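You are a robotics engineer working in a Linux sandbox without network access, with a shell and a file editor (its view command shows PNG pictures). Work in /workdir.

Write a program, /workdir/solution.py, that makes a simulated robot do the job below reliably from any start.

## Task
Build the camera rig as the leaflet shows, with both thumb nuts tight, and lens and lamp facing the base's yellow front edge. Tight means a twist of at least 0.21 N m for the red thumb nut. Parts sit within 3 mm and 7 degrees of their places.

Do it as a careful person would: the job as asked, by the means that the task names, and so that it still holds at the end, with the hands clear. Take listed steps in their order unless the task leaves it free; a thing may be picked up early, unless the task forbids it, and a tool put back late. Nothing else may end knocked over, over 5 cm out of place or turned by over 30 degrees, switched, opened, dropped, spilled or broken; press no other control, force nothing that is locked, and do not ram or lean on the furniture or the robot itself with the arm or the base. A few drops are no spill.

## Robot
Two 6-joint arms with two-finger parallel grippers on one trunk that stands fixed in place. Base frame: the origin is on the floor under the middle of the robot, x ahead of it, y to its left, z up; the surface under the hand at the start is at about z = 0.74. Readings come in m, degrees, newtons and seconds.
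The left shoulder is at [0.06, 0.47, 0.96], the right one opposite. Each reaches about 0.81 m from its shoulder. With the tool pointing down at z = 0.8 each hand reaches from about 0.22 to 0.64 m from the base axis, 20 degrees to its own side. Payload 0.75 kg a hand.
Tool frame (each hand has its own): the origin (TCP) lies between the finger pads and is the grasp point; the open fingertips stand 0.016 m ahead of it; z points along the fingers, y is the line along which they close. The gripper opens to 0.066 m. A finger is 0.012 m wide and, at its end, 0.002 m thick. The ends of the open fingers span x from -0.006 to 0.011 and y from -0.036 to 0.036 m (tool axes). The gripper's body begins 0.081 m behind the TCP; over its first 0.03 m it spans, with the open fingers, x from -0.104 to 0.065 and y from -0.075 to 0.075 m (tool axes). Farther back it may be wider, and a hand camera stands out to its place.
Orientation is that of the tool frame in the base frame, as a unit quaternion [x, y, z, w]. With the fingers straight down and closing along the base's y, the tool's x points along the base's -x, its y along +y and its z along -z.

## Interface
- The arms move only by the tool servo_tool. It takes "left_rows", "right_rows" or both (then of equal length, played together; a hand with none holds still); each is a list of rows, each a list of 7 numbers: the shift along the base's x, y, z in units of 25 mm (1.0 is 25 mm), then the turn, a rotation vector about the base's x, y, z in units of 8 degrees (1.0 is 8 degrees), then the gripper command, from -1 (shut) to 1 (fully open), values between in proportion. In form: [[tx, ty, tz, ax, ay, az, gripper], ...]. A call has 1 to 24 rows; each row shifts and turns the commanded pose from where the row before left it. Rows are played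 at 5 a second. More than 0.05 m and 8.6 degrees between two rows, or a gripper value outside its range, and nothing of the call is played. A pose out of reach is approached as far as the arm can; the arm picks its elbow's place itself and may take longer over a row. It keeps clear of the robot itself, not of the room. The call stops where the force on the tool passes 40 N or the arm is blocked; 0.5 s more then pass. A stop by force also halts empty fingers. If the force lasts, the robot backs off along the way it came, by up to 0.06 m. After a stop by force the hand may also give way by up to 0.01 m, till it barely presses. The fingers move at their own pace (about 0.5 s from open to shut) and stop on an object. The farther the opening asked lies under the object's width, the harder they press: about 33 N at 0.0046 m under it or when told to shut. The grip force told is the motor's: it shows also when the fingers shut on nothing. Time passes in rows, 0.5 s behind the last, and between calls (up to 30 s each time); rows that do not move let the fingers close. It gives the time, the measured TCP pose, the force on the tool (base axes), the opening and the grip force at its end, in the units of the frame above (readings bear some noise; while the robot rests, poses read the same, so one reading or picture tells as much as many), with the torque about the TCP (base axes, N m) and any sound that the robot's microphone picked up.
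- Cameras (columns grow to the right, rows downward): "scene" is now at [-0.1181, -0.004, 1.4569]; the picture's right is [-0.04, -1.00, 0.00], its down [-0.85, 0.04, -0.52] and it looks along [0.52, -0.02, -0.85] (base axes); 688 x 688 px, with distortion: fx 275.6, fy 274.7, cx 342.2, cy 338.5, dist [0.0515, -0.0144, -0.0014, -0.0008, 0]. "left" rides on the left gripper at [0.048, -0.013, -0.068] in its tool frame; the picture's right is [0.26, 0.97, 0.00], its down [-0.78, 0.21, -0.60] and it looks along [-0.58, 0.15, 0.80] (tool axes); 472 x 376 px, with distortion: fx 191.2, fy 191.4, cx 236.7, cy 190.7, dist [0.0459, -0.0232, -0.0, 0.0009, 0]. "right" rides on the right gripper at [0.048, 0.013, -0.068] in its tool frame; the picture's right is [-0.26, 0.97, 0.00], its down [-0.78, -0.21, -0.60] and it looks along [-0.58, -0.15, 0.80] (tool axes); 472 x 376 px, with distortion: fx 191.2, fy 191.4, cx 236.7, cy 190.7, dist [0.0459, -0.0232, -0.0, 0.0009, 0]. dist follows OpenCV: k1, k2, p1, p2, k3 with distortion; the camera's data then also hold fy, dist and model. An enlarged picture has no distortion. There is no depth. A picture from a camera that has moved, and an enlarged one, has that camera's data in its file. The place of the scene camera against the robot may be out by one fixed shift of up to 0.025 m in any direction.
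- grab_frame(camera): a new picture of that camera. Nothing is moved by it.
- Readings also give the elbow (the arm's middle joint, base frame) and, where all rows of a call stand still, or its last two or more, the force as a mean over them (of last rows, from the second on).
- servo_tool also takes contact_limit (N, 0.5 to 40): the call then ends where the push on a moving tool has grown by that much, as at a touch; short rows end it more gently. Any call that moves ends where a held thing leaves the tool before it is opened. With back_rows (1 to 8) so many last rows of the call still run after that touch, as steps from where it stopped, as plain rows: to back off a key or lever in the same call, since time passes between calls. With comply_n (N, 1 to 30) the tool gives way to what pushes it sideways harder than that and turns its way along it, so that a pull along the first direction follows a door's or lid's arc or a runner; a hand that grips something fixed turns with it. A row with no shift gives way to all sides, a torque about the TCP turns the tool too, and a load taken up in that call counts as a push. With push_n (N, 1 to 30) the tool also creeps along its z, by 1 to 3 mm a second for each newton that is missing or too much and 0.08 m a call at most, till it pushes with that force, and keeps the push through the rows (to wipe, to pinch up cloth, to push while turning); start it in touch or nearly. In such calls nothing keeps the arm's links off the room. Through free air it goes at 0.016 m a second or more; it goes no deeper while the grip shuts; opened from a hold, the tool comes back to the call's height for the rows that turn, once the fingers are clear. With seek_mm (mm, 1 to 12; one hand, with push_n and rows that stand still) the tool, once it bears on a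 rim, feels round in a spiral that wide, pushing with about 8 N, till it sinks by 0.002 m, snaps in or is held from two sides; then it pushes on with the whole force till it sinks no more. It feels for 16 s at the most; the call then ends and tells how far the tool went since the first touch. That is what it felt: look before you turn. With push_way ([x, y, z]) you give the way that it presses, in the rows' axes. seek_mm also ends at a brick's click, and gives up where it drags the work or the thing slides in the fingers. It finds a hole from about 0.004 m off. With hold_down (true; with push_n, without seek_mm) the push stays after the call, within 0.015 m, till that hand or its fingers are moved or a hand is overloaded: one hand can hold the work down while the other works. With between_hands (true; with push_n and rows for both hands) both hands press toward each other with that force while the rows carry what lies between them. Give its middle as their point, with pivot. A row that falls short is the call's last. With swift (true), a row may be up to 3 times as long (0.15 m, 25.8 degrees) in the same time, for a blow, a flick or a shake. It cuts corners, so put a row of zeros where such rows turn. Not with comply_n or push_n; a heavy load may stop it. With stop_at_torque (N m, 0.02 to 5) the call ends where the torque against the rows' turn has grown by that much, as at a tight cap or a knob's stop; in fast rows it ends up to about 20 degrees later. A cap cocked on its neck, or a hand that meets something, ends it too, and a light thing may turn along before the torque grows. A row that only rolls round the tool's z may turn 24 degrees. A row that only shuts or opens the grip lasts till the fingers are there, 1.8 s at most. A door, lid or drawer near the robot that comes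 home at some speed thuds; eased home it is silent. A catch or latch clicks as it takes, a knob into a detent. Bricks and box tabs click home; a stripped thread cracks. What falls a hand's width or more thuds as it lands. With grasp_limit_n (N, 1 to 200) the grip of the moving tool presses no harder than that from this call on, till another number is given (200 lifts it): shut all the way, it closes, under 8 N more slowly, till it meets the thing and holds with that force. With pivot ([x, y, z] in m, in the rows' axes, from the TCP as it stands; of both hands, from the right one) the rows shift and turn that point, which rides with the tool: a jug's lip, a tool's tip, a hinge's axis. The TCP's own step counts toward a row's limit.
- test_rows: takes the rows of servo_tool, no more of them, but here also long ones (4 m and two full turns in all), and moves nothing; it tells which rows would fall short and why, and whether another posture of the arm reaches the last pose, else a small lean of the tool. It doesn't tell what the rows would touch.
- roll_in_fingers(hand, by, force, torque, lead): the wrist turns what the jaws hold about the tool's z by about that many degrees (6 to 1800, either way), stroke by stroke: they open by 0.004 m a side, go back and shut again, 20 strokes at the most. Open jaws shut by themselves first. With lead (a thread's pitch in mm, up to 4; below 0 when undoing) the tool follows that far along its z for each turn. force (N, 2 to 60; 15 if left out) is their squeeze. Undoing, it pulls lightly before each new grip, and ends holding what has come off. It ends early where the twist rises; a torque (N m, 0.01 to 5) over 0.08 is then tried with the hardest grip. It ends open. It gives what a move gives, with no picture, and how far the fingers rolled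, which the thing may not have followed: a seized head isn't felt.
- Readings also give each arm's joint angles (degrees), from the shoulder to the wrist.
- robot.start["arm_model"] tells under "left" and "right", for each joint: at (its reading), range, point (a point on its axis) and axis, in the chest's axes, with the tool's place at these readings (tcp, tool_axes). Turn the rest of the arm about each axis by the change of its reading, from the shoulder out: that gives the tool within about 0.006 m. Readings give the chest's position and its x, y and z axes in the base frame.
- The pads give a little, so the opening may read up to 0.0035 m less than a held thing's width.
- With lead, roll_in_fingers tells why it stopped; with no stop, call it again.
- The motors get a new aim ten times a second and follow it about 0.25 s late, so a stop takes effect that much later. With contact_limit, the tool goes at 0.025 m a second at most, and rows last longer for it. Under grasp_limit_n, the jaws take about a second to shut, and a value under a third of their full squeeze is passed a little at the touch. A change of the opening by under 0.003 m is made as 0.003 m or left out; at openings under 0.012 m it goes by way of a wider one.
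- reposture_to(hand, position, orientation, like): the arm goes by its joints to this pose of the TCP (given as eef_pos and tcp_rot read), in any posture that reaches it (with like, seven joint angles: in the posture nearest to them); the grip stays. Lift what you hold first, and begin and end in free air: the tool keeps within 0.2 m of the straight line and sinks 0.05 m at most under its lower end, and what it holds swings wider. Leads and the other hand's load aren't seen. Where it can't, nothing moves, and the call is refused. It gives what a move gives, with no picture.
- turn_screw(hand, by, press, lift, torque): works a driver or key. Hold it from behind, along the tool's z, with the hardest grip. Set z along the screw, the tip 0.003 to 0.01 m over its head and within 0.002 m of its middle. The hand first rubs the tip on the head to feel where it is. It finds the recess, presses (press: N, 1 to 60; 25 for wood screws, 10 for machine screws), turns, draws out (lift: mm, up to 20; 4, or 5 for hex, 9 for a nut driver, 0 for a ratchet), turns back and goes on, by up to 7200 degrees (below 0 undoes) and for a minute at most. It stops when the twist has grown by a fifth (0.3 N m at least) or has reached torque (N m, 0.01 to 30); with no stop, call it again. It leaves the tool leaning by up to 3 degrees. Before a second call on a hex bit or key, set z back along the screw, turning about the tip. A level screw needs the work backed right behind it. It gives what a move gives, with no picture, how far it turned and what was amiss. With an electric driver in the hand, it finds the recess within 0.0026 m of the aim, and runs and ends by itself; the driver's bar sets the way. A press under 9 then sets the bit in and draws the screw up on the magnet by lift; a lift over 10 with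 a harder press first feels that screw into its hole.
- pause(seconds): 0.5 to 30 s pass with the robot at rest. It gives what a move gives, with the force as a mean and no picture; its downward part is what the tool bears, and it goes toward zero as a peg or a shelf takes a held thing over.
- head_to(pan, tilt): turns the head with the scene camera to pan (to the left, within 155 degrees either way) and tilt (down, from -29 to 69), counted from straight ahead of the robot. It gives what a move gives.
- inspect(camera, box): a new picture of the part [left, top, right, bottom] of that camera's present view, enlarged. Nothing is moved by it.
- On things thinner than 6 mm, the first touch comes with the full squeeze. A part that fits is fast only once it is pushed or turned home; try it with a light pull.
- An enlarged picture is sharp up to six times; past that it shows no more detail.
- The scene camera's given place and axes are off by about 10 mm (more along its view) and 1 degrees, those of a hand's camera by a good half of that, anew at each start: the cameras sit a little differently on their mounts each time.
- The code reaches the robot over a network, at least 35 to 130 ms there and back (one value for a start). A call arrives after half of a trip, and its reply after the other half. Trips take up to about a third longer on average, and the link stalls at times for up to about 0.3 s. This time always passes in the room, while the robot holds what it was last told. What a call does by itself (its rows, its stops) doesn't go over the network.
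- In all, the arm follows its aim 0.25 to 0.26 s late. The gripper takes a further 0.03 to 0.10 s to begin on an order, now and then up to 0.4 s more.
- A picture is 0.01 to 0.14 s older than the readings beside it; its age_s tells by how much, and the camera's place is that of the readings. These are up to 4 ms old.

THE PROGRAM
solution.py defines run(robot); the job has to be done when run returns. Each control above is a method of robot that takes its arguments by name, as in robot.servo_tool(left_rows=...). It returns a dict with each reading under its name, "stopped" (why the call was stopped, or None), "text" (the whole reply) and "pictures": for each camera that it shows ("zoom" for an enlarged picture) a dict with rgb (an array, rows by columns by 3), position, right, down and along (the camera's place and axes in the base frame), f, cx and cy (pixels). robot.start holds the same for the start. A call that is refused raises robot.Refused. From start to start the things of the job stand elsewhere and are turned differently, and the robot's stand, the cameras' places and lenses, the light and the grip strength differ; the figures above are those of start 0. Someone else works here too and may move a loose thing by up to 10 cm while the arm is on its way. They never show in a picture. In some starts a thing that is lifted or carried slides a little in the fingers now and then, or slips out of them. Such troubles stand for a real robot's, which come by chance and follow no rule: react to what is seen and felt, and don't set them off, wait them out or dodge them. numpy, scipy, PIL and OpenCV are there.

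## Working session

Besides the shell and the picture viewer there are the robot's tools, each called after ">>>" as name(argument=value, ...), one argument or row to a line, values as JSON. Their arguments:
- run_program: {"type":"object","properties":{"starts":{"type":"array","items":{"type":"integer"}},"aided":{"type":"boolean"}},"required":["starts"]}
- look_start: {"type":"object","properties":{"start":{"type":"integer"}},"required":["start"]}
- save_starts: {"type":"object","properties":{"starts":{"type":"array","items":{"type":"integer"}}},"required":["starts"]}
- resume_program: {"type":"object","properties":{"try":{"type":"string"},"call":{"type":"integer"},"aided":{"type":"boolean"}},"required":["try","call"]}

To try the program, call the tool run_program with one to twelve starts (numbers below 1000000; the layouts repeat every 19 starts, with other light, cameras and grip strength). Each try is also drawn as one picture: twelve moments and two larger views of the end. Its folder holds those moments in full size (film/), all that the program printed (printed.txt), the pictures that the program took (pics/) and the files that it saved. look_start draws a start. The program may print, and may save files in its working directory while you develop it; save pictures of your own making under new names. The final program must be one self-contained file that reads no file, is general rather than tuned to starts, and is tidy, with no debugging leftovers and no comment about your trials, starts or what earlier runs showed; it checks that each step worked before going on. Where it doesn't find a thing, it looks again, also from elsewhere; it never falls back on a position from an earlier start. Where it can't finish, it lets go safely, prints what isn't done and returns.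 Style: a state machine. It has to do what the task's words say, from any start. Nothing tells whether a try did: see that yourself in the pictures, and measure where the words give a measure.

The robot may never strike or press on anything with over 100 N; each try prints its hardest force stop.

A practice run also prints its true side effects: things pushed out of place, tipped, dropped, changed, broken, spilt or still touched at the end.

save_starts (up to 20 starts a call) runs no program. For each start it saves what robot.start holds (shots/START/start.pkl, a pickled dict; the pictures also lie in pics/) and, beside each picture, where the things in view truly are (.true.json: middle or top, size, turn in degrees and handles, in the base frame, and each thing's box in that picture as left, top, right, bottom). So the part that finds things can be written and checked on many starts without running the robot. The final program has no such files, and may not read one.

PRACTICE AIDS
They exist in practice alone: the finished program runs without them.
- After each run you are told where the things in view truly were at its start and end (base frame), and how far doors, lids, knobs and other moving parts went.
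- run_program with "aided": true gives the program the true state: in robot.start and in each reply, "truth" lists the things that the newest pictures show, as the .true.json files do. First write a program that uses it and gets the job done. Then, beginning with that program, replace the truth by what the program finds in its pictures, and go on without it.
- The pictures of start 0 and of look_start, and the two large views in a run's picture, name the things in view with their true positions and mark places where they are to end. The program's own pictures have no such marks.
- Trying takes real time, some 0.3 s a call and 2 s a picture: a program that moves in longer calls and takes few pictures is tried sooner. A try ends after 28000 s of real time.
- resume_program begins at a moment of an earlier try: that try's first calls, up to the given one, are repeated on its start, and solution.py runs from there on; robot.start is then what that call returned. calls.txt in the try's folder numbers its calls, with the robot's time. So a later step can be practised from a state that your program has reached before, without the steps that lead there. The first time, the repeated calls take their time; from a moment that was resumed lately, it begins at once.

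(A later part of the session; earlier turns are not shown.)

View /workdir/runs/023_start61/film.png

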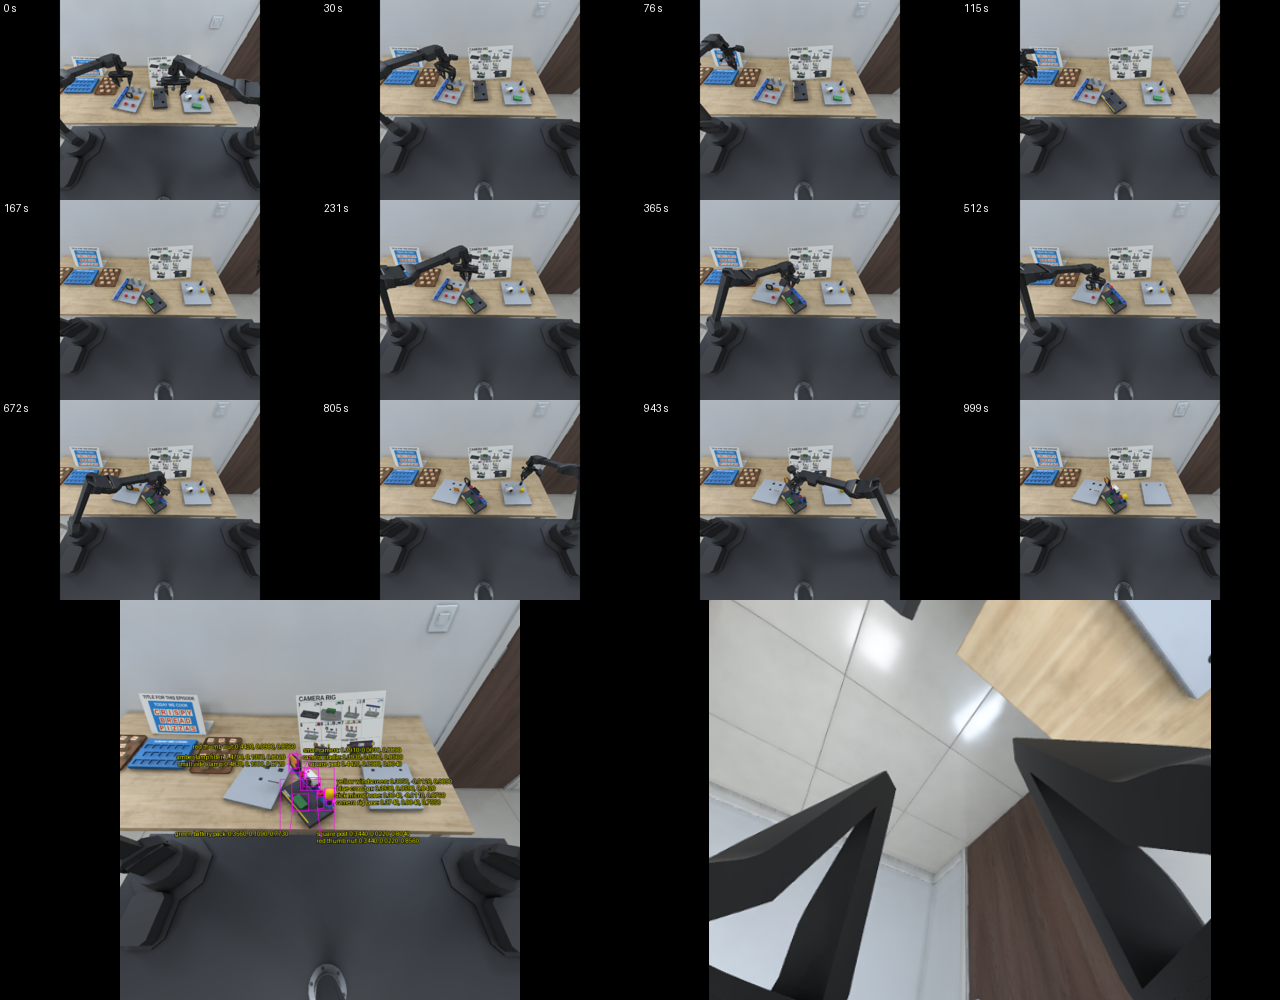

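```bash
cd /workdir && cat src/80_job.py
```

```text
# ---------------------------------------------------------------- the job

PITCH, TIGHT = 1.25 * MM, 0.21
STROKE = np.array([-150, 165]) * DEG
PATIENCE = 8
HEAD_AIMS = [(0, 54), (15, 48), (-15, 48)]
FIRST_LOOKS = [(-35, 0.4, 1.0, 0), (-30, 0.44, 0.97, 70), (-45, 0.46, 0.97, -70)]
LOOKOUTS = [(azimuth, out, 1.02, roll) for out, roll in ((0.3, 0), (0.52, 150)) for azimuth in (-55, -25, 5)]


def spread(shift, rise, turn):
    return np.r_[np.array([shift, shift, rise]) * MM, np.full(3, turn * DEG)]


def upright(arm, azimuth, out, height, roll=0):
    """The hand pointing down, at an azimuth that counts away from the other arm."""
    R = rot_z(azimuth * DEG * np.sign(arm.shoulder[1]))
    return pose(arm.shoulder * [1, 1, 0] + R @ [out, 0, height], R @ rot_y(np.pi) @ rot_z(roll * DEG))


class Job:
    """The state machine: each state does one thing, checks it and returns the next state."""

    def __init__(self, robot):
        self.robot = robot
        self.arms = {side: Arm(robot, side) for side in SIDES}
        self.bench = Bench(self.arms)
        self.cameras = Cameras(robot, self.arms)
        self.sight = Sight(self.cameras, self.bench)
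        self.planner = Planner(self.bench)
        self.part, self.move, self.way = self.bench.base, None, None
        self.troubles, self.moves = collections.Counter(), collections.Counter()
        self.tries = self.checks = self.knocks = 0
        self.free_twists = []

    def run(self):
        state = self.prepare
        while state:
            state = self.step(state)

    def step(self, state):
        try:
            return state()
        except (Lost, self.robot.Refused) as trouble:
            self.note(trouble)
            self.knocks += isinstance(trouble, Stopped)
            if state == self.finish:
                return self.report
            return self.recover if self.troubles[self.part] < 2 * PATIENCE else self.finish

    # Small steps that the states share

    def note(self, trouble):
        print(trouble)
        self.troubles[self.part] += 1

    def travel(self, arm, goal):
        for other in self.arms.values():
            if other is not arm:
                self.park(other)
        arm.swing(self.planner.route(arm, goal))

    def park(self, arm):
        goal = upright(arm, 40, 0.28, 1.08)
        if norm(arm.hand.pose[:3, 3] - goal[:3, 3]) > 0.05:
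            arm.swing(self.planner.route(arm, goal))
        if not arm.aim_known:
            arm.regain_aim()

    def survey(self):
        for arm in self.arms.values():
            self.park(arm)
        self.sight.survey()

    def review(self):
        """Takes back the steps whose parts no longer seem to be in their seats, and tells whether there are any."""
        doubtful = self.sight.doubtful()
        for part in doubtful:
            part.done = False
        return bool(doubtful)

    def begin(self, move):
        self.move, self.tries = move, 0
        self.moves[move.part] += 1
        move.part.relabel(move.twin)

    def count_try(self, most, failure):
        self.tries += 1
        if self.tries > most:
            raise Lost(failure)

    def approach(self):
        """Brings the open hand to a little behind its grasp."""
        move = self.move
        move.arm.opening = move.opening
        self.travel(move.arm, backed(move.grip, HOVER))

    def take(self):
        """Lines the hand up with the part by sight and shuts it on the part."""
        move = self.move
        arm, part = move.arm, move.part
        planned = part.pose
        self.sight.confirm(arm, part)
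        if part.kind.apart(part.pose, planned) > 15 * MM:
            raise Lost(f"the {part.name} lies otherwise than it seemed")
        arm.slide(backed(move.grip, 0.02))
        self.sight.confirm(arm, part)
        arm.settle(backed(move.grip, 0.02), PAD, spread(1, 2, 1))
        arm.slide(move.grip, pace=0.006)
        self.sight.look(arm, part)
        arm.settle(move.grip, PAD, spread(1, 1, 1.2))
        self.shut()

    def shut(self):
        move = self.move
        move.arm.set_fingers(move.width - 4 * MM if move.part.kind is WINDSCREEN else 0)
        if not self.holding():
            raise Lost(f"the {move.part.name} is not between the fingers")

    def holding(self):
        arm = self.move.arm
        return arm.width > arm.opening + MM and -5 * MM < arm.width - self.move.width < 2.5 * MM

    def open_up(self):
        arm = self.move.arm
        arm.press(0, PAD)
        arm.held = None
        arm.set_fingers(self.move.opening)

    def let_go(self):
        self.open_up()
        self.move.arm.slide(backed(self.move.arm.hand.pose, HOVER), pace=0.008)

    def watch(self, slack=1.0):
        """Looks at the held part over its goal. Once it has slid in the fingers, it needs a new plan."""
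        move = self.move
        if move.spot is not None:
            self.sight.look(move.arm, move.part, slack, move.goal)
        else:
            self.sight.confirm(move.arm, move.part, slack, move.goal)
            slip = difference(inv(move.part.local), inv(move.hold))
            if norm(slip[:3]) > (4 if move.part.kind is NUT else 8) * MM or angle_between(move.part.local[:3, 2], move.hold[:3, 2]) > 9 * DEG:
                raise Lost(f"the {move.part.name} has slid in the fingers")

    def set_down(self, level, beyond, offset=0):
        """Lines the held part up over its goal by sight, for a dip that meets the goal at this level, and dips beyond that."""
        move = self.move
        arm, tolerance = move.arm, spread(0.6, 2.5, min(1.5, 0.08 / move.part.shape.radius))

        def hover(height):
            meeting = arm.joints_for(shifted(move.over_goal(level), offset))
            return arm.pose_at(arm.dipped(meeting, move.foot, -np.clip(height, 7 * MM, 10 * MM)))

        arm.slide(hover(8.5 * MM), pace=0.006)
        for _ in range(3):
            self.watch()
            near = np.all(np.abs(arm.miss(hover(move.height - level), move.foot)) < 4 * tolerance)
            for _ in range(2):
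                arm.settle(hover(move.height - level), move.foot, tolerance, tries=3)
            if near:
                break
        arm.dip(move.foot, move.height - level + beyond)

    # States

    def prepare(self):
        for arm in self.arms.values():
            arm.regain_aim()
            self.cameras.calibrate(arm)
            arm.swing([arm.joints_for(upright(arm, 40, 0.28, 1.08))])
        return self.locate

    def locate(self):
        """Finds the things with the scene camera, and each hand among them with its own."""
        self.cameras.aim_head(*HEAD_AIMS[self.troubles[self.part] % len(HEAD_AIMS)])
        self.survey()
        for arm in self.arms.values():
            for lookout in FIRST_LOOKS:
                self.travel(arm, upright(arm, *lookout))
                self.sight.register(arm, self.sight.views(arm))
        return self.choose

    def choose(self):
        """Takes up the first step of the leaflet that is not done; the base is first pulled within reach."""
        bench, self.move = self.bench, None
        if self.moves[bench.base] < 6 and not any(part.seated for part in bench.parts):
            move, self.way = Haul(self.planner).plan()
            if move:
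                self.begin(move)
                return self.drag
        part = next((part for part in bench.parts if not part.done), None)
        if part is None:
            return self.check
        if part is not self.part:
            self.part, self.planner.spurned = part, []
        if self.troubles[part] >= PATIENCE or self.moves[part] >= 2 * PATIENCE:
            return self.finish
        if not part.found:
            return self.search
        self.begin(self.planner.move_at_seat(part) if part.seated else self.planner.move_for(part))
        return self.revisit if part.seated else self.pick

    def search(self):
        """Looks for a part with the hands' cameras, from above and from behind. Failing that, it may be in its seat."""
        part, self.part.refuted = self.part, []
        best, place = 0.3, part.pose if part.found else None
        for arm, lookout in itertools.product(self.arms.values(), LOOKOUTS):
            goal = upright(arm, *lookout)
            if best < 0.5 and self.planner.arm_clearance(arm, arm.joints_for(goal[None]), arm.opening) > 0.01:
                self.travel(arm, goal)
                worth = self.sight.seek(arm, part)
                if worth > best:
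                    best, place = worth, part.pose
        if place is None:
            part.sit(part.home)
            raise Lost(f"the {part.name} is not in sight")
        part.lay(place)
        part.found = True
        return self.choose

    def drag(self):
        arm, base = self.move.arm, self.bench.base
        self.approach()
        self.take()
        hold = inv(arm.hand.pose) @ base.pose
        arm.tow(base.pose @ inv(self.way[0]) @ self.way @ inv(hold))
        base.put(arm.hand.pose @ hold)
        self.let_go()
        self.survey()
        return self.choose

    def pick(self):
        move = self.move
        arm, part = move.arm, move.part
        self.approach()
        self.take()
        part.put(part.pose, arm.hand)
        part.local[1, 3] -= carry(part.local @ inv(move.hold), PAD)[1]
        arm.held, self.knocks = part, 0
        arm.slide(shifted(arm.hand.pose, HOVER * UP), pace=0.007)
        self.sight.confirm(arm, part, slack=2)
        return self.carry

    def carry(self):
        move = self.move
        arm, part = move.arm, move.part
        if part.kind is NUT and move.spot is None:
            part.seat = part.seat @ pose(R=rot_z(arm.joints_for(move.over_goal(0))[5] - STROKE[0]))
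        self.travel(arm, move.over_goal(0.025 if move.spot is not None else part.depth + 0.02))
        self.watch(slack=2)
        return self.insert if move.spot is None else self.lay_down

    def lay_down(self):
        move = self.move
        arm, part = move.arm, move.part
        self.set_down(0, 3 * MM)
        part.lay(shifted(move.goal, (part.pose[:3, 3] - move.goal[:3, 3]) * [1, 1, 0]))
        self.let_go()
        self.sight.confirm(arm, part, slack=2)
        return self.choose

    def insert(self):
        """Sets the part into the mouth of its seat. Where it meets the rim, it is lifted and tried a little aside."""
        move = self.move
        arm, part = move.arm, move.part
        offset = rot_z(self.tries * 2.4)[:, 0] * 0.5 * MM * np.sqrt(max(self.tries - 1, 0))
        self.count_try(9, f"the {part.name} does not go in")
        if move.height < part.depth + 0.008:
            arm.slide(shifted(arm.hand.pose, (part.depth + 0.014 - move.height) * UP), pace=0.006, touching=True)
        self.set_down(part.depth - MM, 6 * MM, offset)
        if part.kind is NUT:
            return self.start_thread
        return self.push_home if move.height < part.depth - 3 * MM else self.insert

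    def push_home(self):
        """Lowers the part for as long as it follows, and presses it where it sticks."""
        move = self.move
        arm, part = move.arm, move.part
        while True:
            height = move.height
            arm.slide(move.over_goal(max(height - 0.012, -0.004)), pace=0.004, touching=True)
            if height < 0.008 or move.height > height - 3 * MM:
                break
        for force in (8, 14, 19, 0):
            self.watch()
            if move.height < 1.8 * MM:
                part.sit(part.pose)
                self.let_go()
                return self.verify
            if move.height > part.depth - 3 * MM:
                break
            arm.press(force, move.foot)
        return self.insert

    def revisit(self):
        self.approach()
        return self.verify

    def verify(self):
        """Checks from the open hand that the part sits in its place."""
        arm, part = self.move.arm, self.move.part
        if not self.sight.look(arm, part, 4, part.home):
            part.lay(part.pose)
            part.found = False
            raise Lost(f"the {part.name} is not in its seat")
        if part.kind is NUT and not part.tight:
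            part.proud = np.clip(part.astray()[2], 0, part.depth)
        if not part.in_place():
            part.lay(part.pose)
            self.note(f"the {part.name} does not sit right")
            return self.choose
        if part.kind is NUT and not part.tight:
            self.take()
            return self.screw
        part.done = True
        return self.choose

    def start_thread(self):
        """Turns the nut while it bears on its stud. The thread has taken if it draws the nut down."""
        move = self.move
        arm, nut = move.arm, move.part
        before = move.height
        arm.roll(STROKE[1])
        drawn = before - move.height
        self.sight.look(arm, nut, 2, move.goal)
        on_stud = norm(nut.astray()[:2]) < 5 * MM and move.height < nut.depth + (0.5 if drawn > 0.6 * MM else -2) * MM
        if not on_stud:
            arm.roll(JOINT_LOW[5])
            arm.press(0, move.foot)
            arm.slide(shifted(arm.hand.pose, 0.008 * UP), touching=True)
            return self.insert
        nut.proud, nut.tight, self.tries = move.height, False, 0
        nut.sit(nut.pose)
        return self.screw

    def screw(self):
        """One stroke on the nut: the open hand winds back, is centred by sight, grips and turns."""
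        move = self.move
        arm, nut = move.arm, move.part
        self.count_try(12, "the nut does not get tight")
        self.open_up()
        arm.roll(STROKE[0])
        self.sight.confirm(arm, nut, slack=2)
        nut.proud = np.clip(nut.astray()[2], 0, nut.depth)
        turn = difference(arm.hand.pose, move.grip)[5]
        nut.relabel(pose(R=rot_z(np.round(turn / (45 * DEG)) * 45 * DEG)))
        arm.settle(pose(nut.pose[:3, 3], rot_z(np.arctan2(nut.pose[1, 0], nut.pose[0, 0]))) @ inv(move.hold), PAD, spread(0.7, 1, 1))
        self.shut()
        before = arm.q[5]
        try:
            arm.roll(STROKE[1], stop_at_torque=0.15)
            self.free_twists.append(arm.twist)
            state = self.screw
        except Stopped:
            state = self.tighten
        self.follow_nut(arm.q[5] - before)
        return state

    def follow_nut(self, turn):
        nut = self.move.part
        nut.proud = max(nut.proud - PITCH * turn / (2 * np.pi), 0)
        nut.local = nut.local @ pose(R=rot_z(-turn))
        nut.local[2, 3] = nut.seat[2, 3] + nut.proud

    def tighten(self):
        """Turns on in small steps till the nut bears well over the twist asked for, or begins to force the fingers apart.

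        The twist is what the motor reads beyond what it read in the free strokes.
        """
        arm, nut = self.move.arm, self.move.part
        friction = np.clip(np.median(self.free_twists or [0.15]), 0.05, 0.25)
        before, width, twist = arm.q[5], arm.width, 0
        for _ in range(25):
            if twist > 1.4 * TIGHT or arm.width > width + 0.7 * MM or arm.aim[5] > JOINT_HIGH[5] or not self.holding():
                break
            arm.roll(arm.aim[5] + (1.5 * TIGHT + friction - arm.twist) / STIFFNESS[5] + 0.2 * DEG)
            twist = max(twist, arm.twist - friction)
        self.follow_nut(arm.q[5] - before)
        if twist < 1.1 * TIGHT or nut.proud > 2.5 * MM:
            return self.screw
        nut.proud, nut.tight = 0, True
        self.let_go()
        return self.verify

    def recover(self):
        """Gets the hand clear and looks over the table again. A part that is still in the hand is carried on."""
        move = self.move
        if move:
            arm, part = move.arm, move.part
            self.planner.spurned.append(arm.hand.pose)
            at_seat = part.carrier and norm(part.astray()[:2]) < 0.01 and part.astray()[2] < part.depth + 0.04
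            arm.set_fingers(arm.opening)
            if arm.held and not part.seated and self.knocks < 2 and arm.width > max(arm.opening + MM, move.width - 0.012):
                arm.withdraw(shifted(arm.hand.pose, (0.03 + part.depth * at_seat) * UP))
                arm.regain_aim()
                self.sight.survey(with_parts=False)
                self.begin(self.planner.move_on(move, self.troubles[part] % 3 > 0 and self.troubles[part] < PATIENCE))
                return self.carry
            if arm.held and at_seat:
                part.sit(part.home)
            elif arm.held:
                part.lay(part.pose)
                part.found = False
            self.open_up()
            arm.withdraw(backed(arm.hand.pose, HOVER))
            self.move = None
        if not self.bench.base.found:
            return self.locate
        self.survey()
        self.review()
        stubborn = self.part.carrier and not self.part.seated and self.troubles[self.part] % 3 == 0
        return self.search if stubborn else self.choose

    def check(self):
        """Looks at the whole rig with the hands out of the way; what seems amiss gets a closer look."""
        for arm in self.arms.values():
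            self.park(arm)
        self.checks += 1
        return self.choose if self.checks < 3 and self.review() else self.finish

    def finish(self):
        for arm in self.arms.values():
            if arm.width < WIDEST - 3 * MM:
                arm.set_fingers(arm.width + 0.01)
            arm.held = None
            self.park(arm)
        return self.report

    def report(self):
        left = [part.name for part in self.bench.parts if not part.done]
        print("Not done: " + ", ".join(left) if left else "The rig is built.")


def run(robot):
    Job(robot).run()
```

```bash
cd /workdir && cat src/70_plan.py src/20_parts.py
```

```text
# ---------------------------------------------------------------- planning

HOVER = 0.045
PLATFORM = Body("platform", Shape(block((700, 1400, 200), (-172, 0, 650), BLACK)))


def backed(hand, way):
    return shifted(hand, -way * hand[..., :3, 2])


@functools.cache
def hand_skin(opening):
    """Points on the hand, and the room that each is to keep."""
    fingers = [np.r_[end.skin(8 * MM), root.skin(18 * MM)] + [0, side * opening / 2, 0] for side, (end, root) in FINGERS.items()]
    points = np.concatenate(fingers + [PALM.skin(24 * MM), Shape(block((30, 46, 30), (51, 0, -93), BLACK)).skin(16 * MM)])
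    return points, np.minimum(1 * MM + 0.06 * (15.5 * MM - points[:, 2]), 15 * MM)


Grasps = collections.namedtuple("Grasps", "holds widths openings costs")


@functools.cache
def grasps_of(kind):
    """All the ways to hold a kind of part: its pose in the hand, the width, the opening beforehand and a cost."""
    rows = []
    for (axis, width, point, cost), side, step in itertools.product(kind.grips, (-1, 1), range(24)):
        closing, along = side * np.eye(3)[axis], rot_about(axis, step * 15 * DEG)[:, axis - 1]
        R = np.c_[np.cross(closing, along), closing, along]
        hand = pose(np.array(point) * MM - R @ PAD, R)
        for gap in (7, 3.5) if width < 56 else (5,):
            opening = min((width + 2 * gap) * MM, WIDEST)
            (points, room), shut = hand_skin(opening), hand_skin(width * MM)[0]
            if kind.shape.distance(carry(hand, shut)).min() > -0.8 * MM and all(
                    (kind.shape.distance(carry(backed(hand, way), points)) > 0.6 * room).all() for way in (0, 0.015, 0.03)):
                rows.append((inv(hand), width * MM, opening, cost + 0.1 * (7 - gap)))
    return Grasps(*map(np.array, zip(*rows)))


class Move:
    """One pick and set-down: the arm, the part's pose in its hand, and the spot that it goes to (None is its seat)."""

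    def __init__(self, part, arm, grasps, index, twin=0, goal_twin=0, spot=None, cost=0):
        self.part, self.arm, self.spot, self.cost = part, arm, spot, cost
        self.hold = grasps.holds[index] @ inv(part.kind.twins[goal_twin])
        self.twin = part.kind.twins[twin] @ inv(part.kind.twins[goal_twin])
        self.width, self.opening = grasps.widths[index], grasps.openings[index]

    @property
    def grip(self):
        return self.part.pose @ inv(self.hold)

    @property
    def goal(self):
        return self.part.home if self.spot is None else self.spot

    @property
    def foot(self):
        """Where the held part's origin is in the hand."""
        return self.part.local[:3, 3]

    @property
    def height(self):
        return self.part.pose[2, 3] - self.goal[2, 3]

    def over_goal(self, height):
        """The hand's pose that has the held part so high over its goal."""
        return shifted(self.goal, height * UP) @ inv(self.part.local)


def cheapest(moves):
    return min(moves, key=lambda move: move.cost, default=None)


class Planner:
    """Chooses grasps, resting places and ways that keep the arm in reach and off everything."""

    def __init__(self, bench):
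        self.bench, self.spurned = bench, []

    def clearance(self, points, room, but=()):
        """For each set of points, by how much the nearest of them keeps more than its room."""
        bench, flat = self.bench, points.reshape(-1, 3)
        far = np.minimum(flat[:, 2] - TABLE_Z, np.maximum(bench.chart.at(bench.chart.from_tall, flat), flat[:, 2] - TABLE_Z - 0.28))
        for thing in bench.things + [PLATFORM]:
            if thing not in but:
                local = carry(inv(thing.pose), flat)
                near = np.flatnonzero(np.all(np.abs(local - thing.shape.centre) < thing.shape.high - thing.shape.centre + 0.035, axis=1))
                if len(near):
                    far[near] = np.minimum(far[near], thing.shape.distance(local[near]))
        return np.minimum((far.reshape(points.shape[:-1]) - room).min(axis=-1), 0.02)

    def arm_clearance(self, arm, q, opening, but=()):
        points, room = hand_skin(opening)
        T = arm.pose_at(q)
        wrist, fore = T[:, :3, 3] - WRIST * T[:, :3, 2], (rot_z(q[:, 0]) @ rot_y(q[:, 1] + q[:, 2]))[..., 2]
        forearm = wrist[:, None] - fore[:, None] * np.linspace(0, FOREARM, 10)[:, None]
        points = np.concatenate([points @ np.swapaxes(T[:, :3, :3], 1, 2) + T[:, None, :3, 3], forearm], axis=1)
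        return self.clearance(points, np.r_[room, np.full(10, 0.034)], but)

    def posture_costs(self, arm, hands, lift):
        """What it costs to have the hand in these poses and a bit above them: leaning, bad sight, stretched joints, past trouble."""
        q = arm.joints_for(np.array([hands, shifted(hands, lift * UP), backed(hands, HOVER)]))
        spare = leeway(q).min(axis=0)
        lean = np.arccos(np.clip(-hands[..., 2, 2], -1, 1))
        costs = (lean / (55 * DEG)) ** 2 + 1.5 * np.maximum(hands[..., 2, 0], 0) + ramp(spare, 25 * DEG, 0) ** 2
        for T in self.spurned:
            costs = costs + (norm(hands[..., :3, 3] - T[:3, 3]) < 0.07) * ramp((hands[..., :3, :3] * T[:3, :3]).sum(axis=(-1, -2)), 2, 3)
        return np.where((spare > 0) & (lean < 100 * DEG) & (np.abs(q - q[0]).max(axis=(0, -1)) < 30 * DEG), costs, np.inf)

    def site_costs(self, arm, part, grasps, T, lift, wanted=True):
        """For each grasp, the least cost of having the part at T, and the twin of the part that gives it."""
        hands = T @ part.kind.twins @ inv(grasps.holds)[:, None]
        costs = np.where(np.reshape(wanted, (-1, 1)), self.posture_costs(arm, hands, lift), np.inf)
        if part.kind.round:
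            costs[costs > np.sort(costs, axis=1)[:, 7:8]] = np.inf
        for opening in np.unique(grasps.openings):
            which = np.isfinite(costs) & (grasps.openings == opening)[:, None]
            for height, way in ((0, 0), (lift, 0), (0, HOVER / 2), (0, HOVER)):
                if which.any():
                    clear = self.arm_clearance(arm, arm.joints_for(backed(shifted(hands[which], height * UP), way)), opening, [part])
                    costs[which] += np.where(clear > 0, 0.3 * ramp(clear, 4 * MM, 0), np.inf)
                    which &= np.isfinite(costs)
        return costs.min(axis=1), costs.argmin(axis=1)

    def seat_costs(self, arm, part, grasps):
        """As site_costs, for the seat. A nut has to lie on the axis about which the hand rolls."""
        on_axis = (grasps.holds[:, 2, 2] < -0.995) & (norm(grasps.holds[:, :2, 3]) < 2.5 * MM)
        return self.site_costs(arm, part, grasps, part.home, part.depth + 0.012, on_axis | (part.kind is not NUT))

    @staticmethod
    def _best(part, arm, grasps, start, end, spot):
        total = grasps.costs + start[0] + end[0]
        index = total.argmin()
        return Move(part, arm, grasps, index, start[1][index], end[1][index], spot, total[index])

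    def move_for(self, part):
        """The next move for a part: straight to its seat, or else to a place from which it gets there more easily."""
        arms, grasps = list(self.bench.arms.values()), grasps_of(part.kind)
        picks = {arm: self.site_costs(arm, part, grasps, part.pose, HOVER) for arm in arms}
        places = {arm: self.seat_costs(arm, part, grasps) for arm in arms}
        if all(np.isinf(costs).all() for costs, _ in places.values()):
            raise Lost(f"the seat of the {part.name} is out of reach")
        best = cheapest(self._best(part, arm, grasps, picks[arm], places[arm], None) for arm in arms)
        least = best.cost
        for count, point in enumerate(self.free_spots(part)):
            if least < 4 + count:
                break
            for spot, cost in self._halts(part, point):
                there = {arm: self.site_costs(arm, part, grasps, spot, HOVER, np.isfinite(picks[arm][0]) | np.isfinite(places[arm][0]))
                         for arm in arms}
                first = cheapest(self._best(part, arm, grasps, picks[arm], there[arm], spot) for arm in arms)
                second = cheapest(self._best(part, arm, grasps, there[arm], places[arm], None) for arm in arms)
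                gain = part.remoteness(part.pose) - part.remoteness(spot)
                cost += 2.5 + first.cost + min(second.cost, 60 - gain if gain > 2 else np.inf)
                if cost < least:
                    best, least = first, cost
        if not np.isfinite(best.cost):
            raise Lost(f"no way to take the {part.name} to its place")
        return best

    def move_at_seat(self, part):
        """A grasp on a part that is in its seat."""
        grasps, part.seat = grasps_of(part.kind), pose(part.seat[:3, 3], part.spin)
        ends = {arm: self.seat_costs(arm, part, grasps) for arm in self.bench.arms.values()}
        best = cheapest(self._best(part, arm, grasps, end, end, None) for arm, end in ends.items())
        if not np.isfinite(best.cost):
            raise Lost(f"no way to the {part.name}")
        return best

    def move_on(self, move, to_seat):
        """A new move for a part that is in the hand: to its seat if that is wanted and can be done, else to a free place."""
        part, arm = move.part, move.arm
        grasps = Grasps(*(np.array([value]) for value in (part.local, move.width, move.opening, 0)))
        best = self._best(part, arm, grasps, (0, [0]), self.seat_costs(arm, part, grasps), None)
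        if not to_seat or best.cost > 5:
            as_held = pose(R=part.pose[:3, :3]) @ pose(-part.shape.centre)
            as_held = shifted(as_held, -carry(as_held, part.shape.corners)[:, 2].min() * UP)
            best = cheapest(self._best(part, arm, grasps, (cost, [0]), self.site_costs(arm, part, grasps, spot, HOVER), spot)
                            for point in itertools.islice(self.free_spots(part), 3)
                            for spot, cost in self._halts(part, point, [(as_held, 2 * np.pi, 10)]))
        if best is None or not np.isfinite(best.cost):
            raise Lost(f"no place to set the {part.name} down")
        return best

    def free_spots(self, part):
        """Roomy places on the table, a tray or the base: by turns one that is handy for both arms, and one for the nearer arm.

        A nut is handed over on the bar, since the bar keeps the hands from the places round it.
        """
        bench, size = self.bench, min(part.shape.radius, 0.06)
        if part.kind is NUT and bench.bar.seated:
            yield from carry(bench.bar.pose, np.array([(x, 0, 14) for x in (-28, 28, -92, 92)]) * MM)
        grid = np.mgrid[0.22:0.58:0.01, -0.6:0.42:0.01, 0:1].reshape(3, -1).T
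        grid[:, 2] = np.array([level_of(floor) for floor in bench.floors])[bench.floor_under(grid)]
        disc = np.concatenate([circle(2 * share * size + 0.004, 12) for share in (0.3, 0.7, 1)]) @ np.eye(2, 3)
        points = grid[:, None] + disc
        level = np.abs(self.clearance(points.reshape(-1, 1, 3) + MM * UP, MM, [part])).reshape(len(grid), -1).max(axis=1) < 0.6 * MM
        grid = grid[level & (bench.chart.free(grid) > size + 0.03)]
        around = np.concatenate([circle(2 * size + more, 16) for more in (0.03, 0.07, 0.11)]) @ np.eye(2, 3)
        crowded = np.mean(self.clearance((grid[:, None] + 0.022 * UP + around)[:, :, None], 0, [part]) < 8 * MM, axis=1)
        far = np.array([norm(grid[:, :2] - arm.shoulder[:2] - arm.error[6:8]) for arm in bench.arms.values()])
        own = far[np.argmin([norm(part.centre - arm.shoulder) for arm in bench.arms.values()])]
        costs = np.array([far.max(axis=0), np.abs(own - 0.4)]) + 0.15 * crowded
        for turn in (0, 1, 0, 0, 1, 0, 0, 0):
            if np.isfinite(costs).any():
                point = grid[costs[turn].argmin()]
                costs[:, norm(grid - point) < 0.05] = np.inf
                yield point

    def _halts(self, part, point, more=()):
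        """Poses in which the part may be laid down at a point, each with a cost."""
        stances = [(rest, repeat, 0.25 / steady) for rest, repeat, steady in part.kind.rests if steady > 7 * DEG]
        for rest, repeat, cost in stances + list(more):
            for yaw in np.arange(0, repeat - 0.01, 30 * DEG):
                T = pose(point, rot_z(yaw)) @ rest
                if self.clearance(carry(T, part.kind.skin)[None] + 0.01 * UP, 0.005, [part]) > 0:
                    yield T, cost

    def route(self, arm, goal):
        """Joint angles that lead to the goal, over whatever stands between."""
        ends, tried = np.array([arm.hand.pose, goal]), []
        for rise, draw in ((0, 0), (0.02, 0), (0.05, 0), (0.09, 0.03), (0.14, 0.06), (0.2, 0.1), (0.27, 0.15)):
            over = shifted(ends, draw * unit((arm.shoulder - ends[:, :3, 3]) * [1, 1, 0]))
            over[:, 2, 3] = np.maximum(ends[:, 2, 3], ends[:, 2, 3].min() + rise)
            way = np.vstack([arm.q, np.clip(arm.joints_for(over), JOINT_LOW, JOINT_HIGH), arm.joints_for(goal)])
            q = np.concatenate([np.linspace(a, b, int(np.abs(b - a).max() / (1.5 * DEG)) + 2) for a, b in zip(way, way[1:])])
            T = arm.pose_at(q)
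            clear = self.arm_clearance(arm, q, arm.opening, [arm.held])
            if arm.held:
                load = T @ arm.held.local
                points = arm.held.kind.skin[::2] @ np.swapaxes(load[:, :3, :3], 1, 2) + load[:, None, :3, 3]
                clear = np.minimum(clear, self.clearance(points, 3 * MM, [arm.held]))
            gone = norm(T[:, None, :3, 3] - ends[:, :3, 3]) + 0.05 * np.abs(q[:, None] - way[[0, -1]]).max(axis=-1)
            wanted = np.minimum((np.minimum(clear[[0, -1]], 0.004) - MM + 0.25 * gone).min(axis=1), 0.015)
            tried.append(((clear - wanted).min(), way[1:]))
            if tried[-1][0] >= 0:
                break
        return max(tried, key=lambda route: route[0])[1]


class Haul:
    """Plans the straight pulls that bring the heavy base within reach. Here a place of the base is (x, y, yaw)."""

    CORNER, CELL, SIZE = np.array([0.2, -0.35, 0]), np.array([0.01, 0.01, 5 * DEG]), (50, 70, 72)
    GONE = 0.01 * np.arange(24)

    def __init__(self, planner):
        self.planner, self.bench = planner, planner.bench
        self.shoulders = np.array([arm.shoulder[:2] + arm.error[6:8] for arm in self.bench.arms.values()])
        T = self.poses(self.CORNER + np.moveaxis(np.indices(self.SIZE), 0, -1) * self.CELL)
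        self.room = np.tile(self._room(T[:, :, :36]), 2)
        self.costs = ndimage.gaussian_filter(self.hardship(T), 0.7, mode=("nearest", "nearest", "wrap"))

    @staticmethod
    def poses(places):
        return pose(places * [1, 1, 0] + TABLE_Z * UP, rot_z(places[..., 2]))

    def _room(self, T):
        """How far the base's rim stays from other things and from the table's edge."""
        chart, corners = self.bench.chart, np.c_[rectangle(*2 * BASE.shape.high[:2]), np.zeros(4)]
        cells = chart.points(TABLE_Z + 0.012)
        free = (self.planner.clearance(cells[:, :, None], 0, [self.bench.base]) > 2 * MM) & (chart.from_edge > 0)
        rim = np.linspace(corners, np.roll(corners, 1, axis=0), 10, endpoint=False).reshape(-1, 3)
        return chart.at(chart.distances(free), T[..., None, :3, 3] + rim @ np.swapaxes(T[..., :3, :3], -1, -2)).min(axis=-1)

    def _at(self, table, places):
        cells = np.moveaxis(np.round((places - self.CORNER) / self.CELL).astype(int), -1, 0)
        return table.ravel()[np.ravel_multi_index(cells, self.SIZE, mode=("clip", "clip", "wrap"))]

    def hardship(self, T):
        """How hard the rest of the job is with the base in these poses. The nuts need an upright hand."""
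        total = 0
        for part in self.bench.parts:
            seat = T @ part.seat_on(self.bench.base)
            away = seat[..., None, :2, 3] - self.shoulders
            own = away[..., norm(part.centre[:2] - self.shoulders).argmin(), :]
            total = total + (np.maximum(norm(own) - 0.52, 0) / 0.14) ** 2
            if part.kind is BAR:
                total = total + 6 * ramp(norm(own) - 0.1 * dot(unit(own), seat[..., :2, 0]) ** 2, 0.54, 0.575)
            if part.kind is NUT:
                total = total + 1.5 * ramp(norm(own), 0.55, 0.57) + (np.maximum(norm(away).min(axis=-1) - 0.545, 0) / 0.008) ** 2
        return total

    def _pulls(self, places, point):
        """From each place, in each direction: the places on the way when this point of the base is pulled, and each arm's costs.

        The base swings about the fingers as a trailer does; pushed, it swerves. The arm's aim leads
        the hand sideways, and has to stay off the robot's platform.
        """
        ways = rot_z(np.arange(24) * 15 * DEG)[:, :, 0]
        turns = [np.zeros(len(ways))]
        for step in np.diff(self.GONE):
            turns.append(turns[-1] + step * np.cross(rot_z(turns[-1]) @ point, ways)[:, 2] / (point @ point + 0.085 ** 2))
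        turns = np.transpose(turns)
        onward = np.swapaxes(rot_z(places[:, 2]), 1, 2)[:, None]
        pulled = point + self.GONE[:, None] * ways[:, None]
        paths = places[:, None, None] + (pulled - rot_z(turns) @ point + turns[..., None] * UP) @ onward
        room = self._at(self.room, paths)
        scrape = np.where(room < np.minimum(room[..., :1] - 4 * MM, 4 * MM), np.inf, 0.15 * ramp(room, 0.016, 0))
        costs = 0.8 + (2 + 5 * ramp(-ways @ unit(point), 0, 1)[:, None]) * self.GONE + turns ** 2 + np.cumsum(scrape, axis=-1)
        held = (places[:, None, None] + pulled @ onward)[..., :2]
        away = held - self.shoulders[:, None, None, None]
        across = unit(away)[..., ::-1] * [-1, 1]
        nearest = held[..., 0] + np.minimum(0.05 * dot((ways[:, None] @ onward)[..., :2], across) * across[..., 0], 0)
        return paths, costs + np.maximum.accumulate(4 * ramp(norm(away), 0.56, 0.66) + 20 * ramp(nearest, 0.25, 0.23), axis=-1)

    def _outlook(self, places, points, hindrances):
        """The least that the job may cost from each place, with one more pull or without."""
        least = self._at(self.costs, places)
        for point, hindrance in zip(points, hindrances):
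            paths, costs = self._pulls(places, point)
            least = np.minimum(least, ((costs + 1.1 * self._at(self.costs, paths)).min(axis=(2, 3)) + 1 + hindrance).min(axis=0))
        return least

    def plan(self):
        """A grip on the base and the poses through which to pull it; None where it is best left as it is.

        What hinders a grip now is taken to hinder it still after a short pull.
        """
        planner, base, grasps, arms = self.planner, self.bench.base, grasps_of(BASE), list(self.bench.arms.values())
        held = (inv(grasps.holds) @ np.r_[PAD, 1])[:, :3].round(4) * [1, 1, 0]
        points, place = np.unique(held, axis=0), np.r_[base.pose[:2, 3], np.arctan2(base.pose[1, 0], base.pose[0, 0])]
        starts = np.array([grasps.costs + planner.site_costs(arm, base, grasps, base.pose, 0)[0] for arm in arms])
        starts = np.where(np.all(held == points[:, None], axis=-1)[:, None], starts, np.inf)
        best, least = (None, None), self.hardship(base.pose)
        for point, start in zip(points, starts):
            paths, costs = self._pulls(place[None], point)
            paths, costs = paths[0], costs[:, 0] + 0.5 * start.min(axis=1)[:, None, None]
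            T, outlook = self.poses(paths), np.full(paths.shape[:2], np.inf)
            ends = (costs.min(axis=0) < least) & (self.GONE > 0.015) & (np.arange(len(self.GONE)) % 2 == 0)
            still = ramp(norm((paths[ends] - place) * [1, 1, 0.1]), 0.12, 0.04)
            outlook[ends] = self._outlook(paths[ends], points, np.minimum(0.5 * starts.min(axis=2), 10)[..., None] * still)
            for arm, index, cost in zip(arms, start.argmin(axis=1), costs):
                strain = np.maximum.accumulate(planner.posture_costs(arm, T @ inv(grasps.holds[index]), 0), axis=1)
                total = cost + outlook + 0.3 * strain
                way, length = np.unravel_index(total.argmin(), total.shape)
                if total[way, length] < least:
                    best, least = (Move(base, arm, grasps, index), T[way, :length + 1]), total[way, length]
        return best


# ---------------------------------------------------------------- the kit

class Kind:
    """A sort of part. Its origin is at its foot, x runs along its width and its front faces -y.

    turns tells in how many headings it looks the same, flips whether it also does so upside down.
    Each grip is (axis, width, point, cost): the fingers close along that axis on that point, in mm.
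    A tray may have holes for it: slots tells where they are, and sunk how deep it stands in them.
    """

    def __init__(self, name, paint, shape, turns=1, flips=False, grips=(), sunk=0, slots=()):
        self.name, self.paint, self.shape, self.grips, self.sunk = name, paint, shape, grips, sunk * MM
        self.slots = [pose(np.array([x, y, 20 - sunk]) * MM) for x, y in slots]
        self.turns, self.large = turns, paint in (SLATE, GREY)
        self.round = turns > 4
        twins = pose(R=rot_z(np.arange(turns) * 2 * np.pi / turns))
        flip = pose((0, 0, shape.high[2]), rot_x(np.pi))
        self.twins = np.r_[twins, twins @ flip] if flips else twins
        self.skin = shape.skin(max(5 * MM, shape.radius / 14))

    def apart(self, T, other):
        """How far the part's corners lie from where they would in the other pose, at the most."""
        corners = self.shape.corners
        twins = other @ self.twins
        return norm(corners @ np.swapaxes(twins[:, :3, :3], 1, 2) + twins[:, None, :3, 3] - carry(T, corners)).max(axis=1).min()

    def rests(self):
        """The poses in which it may lie on a level floor: with the turn after which each repeats, and the lean that tips it."""
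        corners, weight = self.shape.corners, self.skin.mean(axis=0)
        faces = ConvexHull(corners).equations
        rests, ups = [], []
        for up in -faces[np.argsort(faces[:, :3] @ weight + faces[:, 3])[::-1], :3]:
            R = turn_onto(up, UP)
            turned = (corners - weight) @ R.T
            feet = turned[turned[:, 2] < turned[:, 2].min() + 0.3 * MM, :2]
            same = self.twins[:, :3, :3] @ up
            margin = (feet @ circle(2, 16).T).max(axis=0).min()
            if margin > 0.3 * MM and all(angle_between(same, other).min() > 14 * DEG for other in ups):
                ups.append(up)
                lift = -(corners @ R.T)[:, 2].min()
                rests.append((pose(np.r_[-(R @ self.shape.centre)[:2], lift], R), 2 * np.pi / np.sum(same @ up > 0.999),
                              np.arctan2(margin, -turned[:, 2].min())))
        return rests


def lamp_shape():
    rails = [block((3.4, 8.2, 47.7), (s * 27.3, -8.9, 20), BLACK, 0.4) for s in (-1, 1)]
    lips = [block((7, 2.5, 47.7), (s * 25.5, -11.75, 20), BLACK, 0.4) for s in (-1, 1)]
    return Shape(block((12, 12, 12), (0, 0, 0), METAL, 0.7), block((22, 20, 8), (0, 0, 12), BLACK, 1),
                 block((58.2, 16, 50), (0, 3.2, 20), BLACK, 2.1), block((58, 8.2, 4), (0, -8.9, 20), BLACK, 0.4),
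                 block((42, 0.2, 42), (0, -4.9, 24.7), LEDS), *rails, *lips)


def windscreen_shape():
    bow = np.radians([0, 25, 47, 68, 90])
    profile = [(3.7 * (1 - np.cos(a)), 32 - 7.4 * (1 - np.sin(a))) for a in bow]
    profile += [(42 - 12 * (1 - np.cos(a)), 32 - 24 * (1 - np.sin(a))) for a in bow[::-1]]
    return Shape(rod(profile, (0, 0, 0), YELLOW, corners=24), socket(17, 28, 1, (0, 0, 0), YELLOW, R=rot_x(np.pi)))


X, Y, Z = range(3)
POST_HOLES = [(-62, 30, 30), (62, 30, 30)]
BAR_HOLES = [(-114, 0, 14), (0, 0, 14), (114, 0, 14)]

BASE = Kind("base", SLATE, Shape(
    block((230, 130, 30), (0, 0, 0), SLATE, 2.5), block((200, 5.2, 0.2), (0, -59.3, 30), YELLOW),
    socket((71.2, 39.4), 9, 1.7, (0, -32.2, 30), SLATE), *[socket((21.2, 21.2), 20, 1.5, at, SLATE) for at in POST_HOLES]),
    grips=[(Y, 13.4, (x, -58.3, z), z - 26.5) for x in (-20, 0, 20) for z in (26.5, 27.5)]
    + [(axis, width, (s * x, y, z), (z - 24) / 3) for axis, width, x, y in ((Y, 24.5, 62, 52.7), (X, 42.5, 93.7, 30))
       for s in (-1, 1) for z in (24, 27)])
TRAY = Kind("tray", GREY, Shape(block((230, 270, 20), (0, 0, 0), GREY, 3)), 2)
BATTERY = Kind("battery", GREEN, Shape(block((70, 38, 24), (0, 0, 0), GREEN, 2.2)), 2, True,
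               [(Y, 38, (0, 0, 17.5), 0), (Y, 38, (0, 0, 19.5), 0.5), (Z, 24, (0, 10, 12), 2)])
POST = Kind("post", METAL, Shape(
    block((20, 20, 85), (0, 0, 0), METAL, 0.9), rod([(85, 7.8), (108, 7.8), (109, 6)], (0, 0, 0), METAL, corners=16)), 4, False,
    [(Y, 20, (0, 0, 66), 0), (Y, 20, (0, 0, 50), 0.5)], 16, [(0, 90), (70, 90)])
BAR = Kind("bar", BLUE, Shape(
    block((260, 28, 14), (0, 0, 0), BLUE, 0.5), *[socket((13, 13), 14, 0.2, at, BLUE, True) for at in BAR_HOLES],
    *[socket(9.3, 14, 0.2, (x, 0, 14), BLUE, True) for x in (-62, 62)]), 2, True,
    [(Y, 28, (0, 0, 8), 0), (Z, 14, (0, 5, 7), 2)])
NUT = Kind("nut", RED, Shape(
    rod([(0, 18.5), (5, 18.5)], (0, 0, 0), RED), rod([(5, 27.8), (13.7, 27.8), (15, 25.5)], (0, 0, 0), RED, corners=8),
    socket(8.5, 15, 0.1, (0, 0, 15), RED, True)), 8, False,
    [(Y, 26.4, (2.5, 0, 7.5), 0)])
LAMP = Kind("lamp", BLACK, lamp_shape(), 1, False,
            [(X, 58, (0, 3, 55), 0.3), (Y, 16, (0, 3.2, 58), 0), (X, 58, (0, 3, 38), 0.8)], 12, [(0, 11)])
CRADLE = Kind("cradle", BLACK, Shape(
    block((12, 12, 12), (0, 0, 0), METAL, 0.7), block((24, 22, 12), (0, 0, 12), BLACK, 1.2),
    block((66, 38, 14), (0, 0, 24), BLACK, 0.6), socket((57.2, 29.2), 9, 1.2, (0, 0, 38), BLACK)), 2, False,
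    [(Y, 38, (0, 0, 31), 0), (Y, 4.4, (0, 16.8, 35), 1.5), (Z, 14, (0, 17, 31), 1.5), (Z, 14, (26, 17, 31), 2)]
    + [(X, 4.3, (30.85, y, 35), 0.8) for y in (-7, 0, 7)] + [(X, 24, (0, 7, 15), 0.8), (Y, 22, (0, 0, 16), 1), (X, 12, (0, 0, 6), 1.5)],
    12, [(-65, 90.5)])
MIC = Kind("microphone", BLACK, Shape(
    rod([(0, 10.5), (0.75, 12), (12, 12)], (0, 0, 0), METAL, corners=16), rod([(12, 22), (52, 22)], (0, 0, 0), BLACK),
    rod([(52, 16), (77, 16), (79, 12)], (0, 0, 0), METAL, corners=16)), 24, False,
    [(Y, 22, (0, 0, 42), 0), (Y, 22, (0, 0, 30), 0.3)], 12, [(70, 90)])
FILTER = Kind("filter", AMBER, Shape(block((50, 4, 62), (0, 0, 0), AMBER, 1)), 2, True,
              [(Y, 4, (0, 0, 56), 0), (X, 50, (0, 0, 53), 1)], 16, [(65, 10)])
CAMERA = Kind("camera", WHITE, Shape(
    block((56, 28, 45), (0, 0, 0), WHITE, 1.3), rod([(0, 26), (8.3, 26)], (8, -14, 28), BLACK, rot_x(np.pi / 2)),
    rod([(0, 8), (1.6, 8)], (-16, 0, 45), RED, corners=16)), 1, False,
    [(X, 56, (0, 0, 30), 0), (Y, 28, (-18, 0, 33), 0.5), (Z, 45, (5, 0, 22.5), 2)])
WINDSCREEN = Kind("windscreen", YELLOW, windscreen_shape(), 24, False, [(Y, 32, (0, 0, 24), 0)])
```

```bash
cd /workdir && awk '/pick cradle right w14/,/pick microphone/' runs/023_start63/out.txt | cut -c1-200
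```

```text
[825 #562] pick cradle right w14 c6.5 51>90
  L98 ag0.77 h1.9/0.2 s0.80 f0.66 d0.8/0.7 E[4 2 -0] t61
   slide [0.7 0.4 1.2]/0.4
  L99 ag0.74 h0.2/0.1 s0.75 f0.60 d0.3/0.3 E[4 2 0] t61
   slide [-0.2 1.3 -0.9]/0.3
  L100 ag0.78 h0.4/0.1 s0.80 f0.68 d0.3/0.2 E[4 2 0] t61
   settle2 [-0.8 0.3 0.8]/0.5
   grip 13.3 33N
   slide [1.2 0.5 0.6]/0.5
  L101 ag0.78 h0.1/0.1 s0.85 f0.75 d0.9/0.5 E[4 3 -0] t62
[856 #580] carry 
   !! servo_tool stopped in row 9 (right hand): the held thing left the tool; the commanded pose is now the measured one ['heard: thud']
the right arm was stopped: stopped in row 9 (right hand): the held thing left the tool; the commanded pose is now the measured one
[865 #582] recover 
   grip 0.0 23N
 survey S3 cradle+1 windscreen+3 (11s)
 final bat 0.57/0.9/1 pos 0.60/0.4/0 pos 0.60/0.5/2 bar 0.62/0.9/0 nut 0.60/0.4/1 nut 0.60/0.6/1 lam 0.62/1.2/1
[877 #593] choose 
[877 #593] pick cradle right w4 c2.7 61>0
  L102 ag0.63 h1.1/0.6 s0.57 f0.45 d3.2/3.5 E[1 1 0] t61
  recapture cradle rivals 1+24 moved 15.6 (0.4s)
  L103 ag0.63 h0.4/0.3 s0.58 f0.47 d2.1/4.3 E[-2 0 4] t61
the cradle lies otherwise than it seemed
[897 #597] recover 
 survey S4 cradle moved 16 windscreen+3 (11s)
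 final bat 0.57/0.9/1 pos 0.60/0.4/0 pos 0.60/0.5/2 bar 0.62/1.0/0 nut 0.60/0.4/1 nut 0.60/0.6/1 lam 0.62/1.1/1
[912 #608] choose 
[912 #608] pick cradle right w4 c3.7 61>0
  L104 ag0.71 h0.4/0.5 s0.60 f0.41 d0.6/0.9 E[3 -1 0] t61
  recapture cradle rivals 0+24 moved 13.5 (0.3s)
  L105 ag0.58 h0.9/0.1 s0.41 f0.24 d4.3/2.7 E[16 -1 1] t61
   slide [-1.0 0.5 1.4]/0.3
  L106 ag0.61 h0.7/0.2 s0.53 f0.30 d3.7/0.7 E[12 1 0] t61
  recapture cradle rivals 0+24 moved 10.1 (0.3s)
  L107 ag0.59 h0.1/0.0 s0.50 f0.42 d1.5/3.5 E[8 -0 0] t61
   settle1 [-0.3 0.0 1.3]/0.6
   slide [1.5 0.5 0.7]/0.3
  L108 ag0.62 h1.2/0.4 s0.57 f0.48 d2.4/2.4 E[5 -1 -1] t61
  recapture cradle rivals 0+24 moved 5.4 (0.3s)
  L109 ag0.63 h0.4/0.2 s0.59 f0.53 d0.5/0.2 E[4 -2 -1] t61
   settle1 [0.4 -0.3 -0.2]/0.2
   grip 3.1 33N
   slide [0.3 0.2 0.5]/0.2
  L110 ag0.64 h0.5/0.2 s0.45 f0.33 d1.5/0.8 E[3 -0 -2] t60
  recapture cradle rivals 0+24 moved 3.0 (0.3s)
  L111 ag0.75 h0.3/0.1 s0.75 f0.58 d0.4/0.7 E[1 0 -0] t60
[943 #624] carry 
  L112 ag0.74 h1.5/0.2 s0.82 f0.74 d0.3/0.4 off[2.6 -1.0 31.0]/0.5 E[-0 0 0] t0
[954 #629] insert 
   slide [-0.7 0.5 -0.2]/0.5
  L113 ag0.75 h0.2/0.0 s0.80 f0.74 d0.1/0.1 off[1.9 1.0 19.1]/0.7 E[-0 1 -1] t1
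   settle1 [0.1 0.0 1.4]/0.4
   dip 12.7 went[-2.0 -2.6 -13.2] F[1 -2 2] off[-1.1 -1.1 4.5]
[959 #635] push_home 
   slide [-0.7 0.3 -3.2]/0.1 F[-0 -1 11]
  L114 ag0.74 h0.1/0.0 s0.82 f0.76 d1.3/1.4 off[-0.1 0.3 0.0]/1.3 E[-1 1 0] t2
   slide [0.1 -0.6 -1.7]/0.3
[967 #642] verify 
  L115 ag0.74 h0.3/0.1 s0.78 f0.69 d0.5/1.8 off[-0.2 -0.2 -0.2]/0.5 E[-1 1 0] t0
[967 #645] choose 
[967 #645] pick microphone right w22 c0.0 0>0
```

```bash
cd /workdir && cat dev/show.py | head -30; python3 dev/show.py 023_start63 100 101 102 103 105 109 110 111; sed -n 578,586p runs/023_start63/calls.txt | cut -c1-260; cat runs/023_start63/printed.txt | head
```

```text
import cv2,sys,numpy as np
# show.py RUN n n n ... -> pics/a.png
ims=[cv2.imread('/workdir/runs/%s/looks/%03d.jpg'%(sys.argv[1],int(n))) for n in sys.argv[2:]]
W=1420; rows=[]; cur=[]
for m in ims:
    if sum(c.shape[1] for c in cur)+m.shape[1]>W: rows.append(cur); cur=[]
    cur.append(m)
rows.append(cur); rows=[np.hstack(r) for r in rows]; W=max(r.shape[1] for r in rows)
cv2.imwrite('/workdir/pics/a.png',np.vstack([np.pad(r,((0,0),(0,W-r.shape[1]),(0,0))) for r in rows]))
578 856.5 s servo_tool
579 856.6 s grab_frame
580 856.7 s inspect
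581 862.7 s servo_tool
582 865.0 s servo_tool
583 866.2 s servo_tool
584 867.6 s servo_tool
585 869.0 s servo_tool
586 871.6 s servo_tool
```

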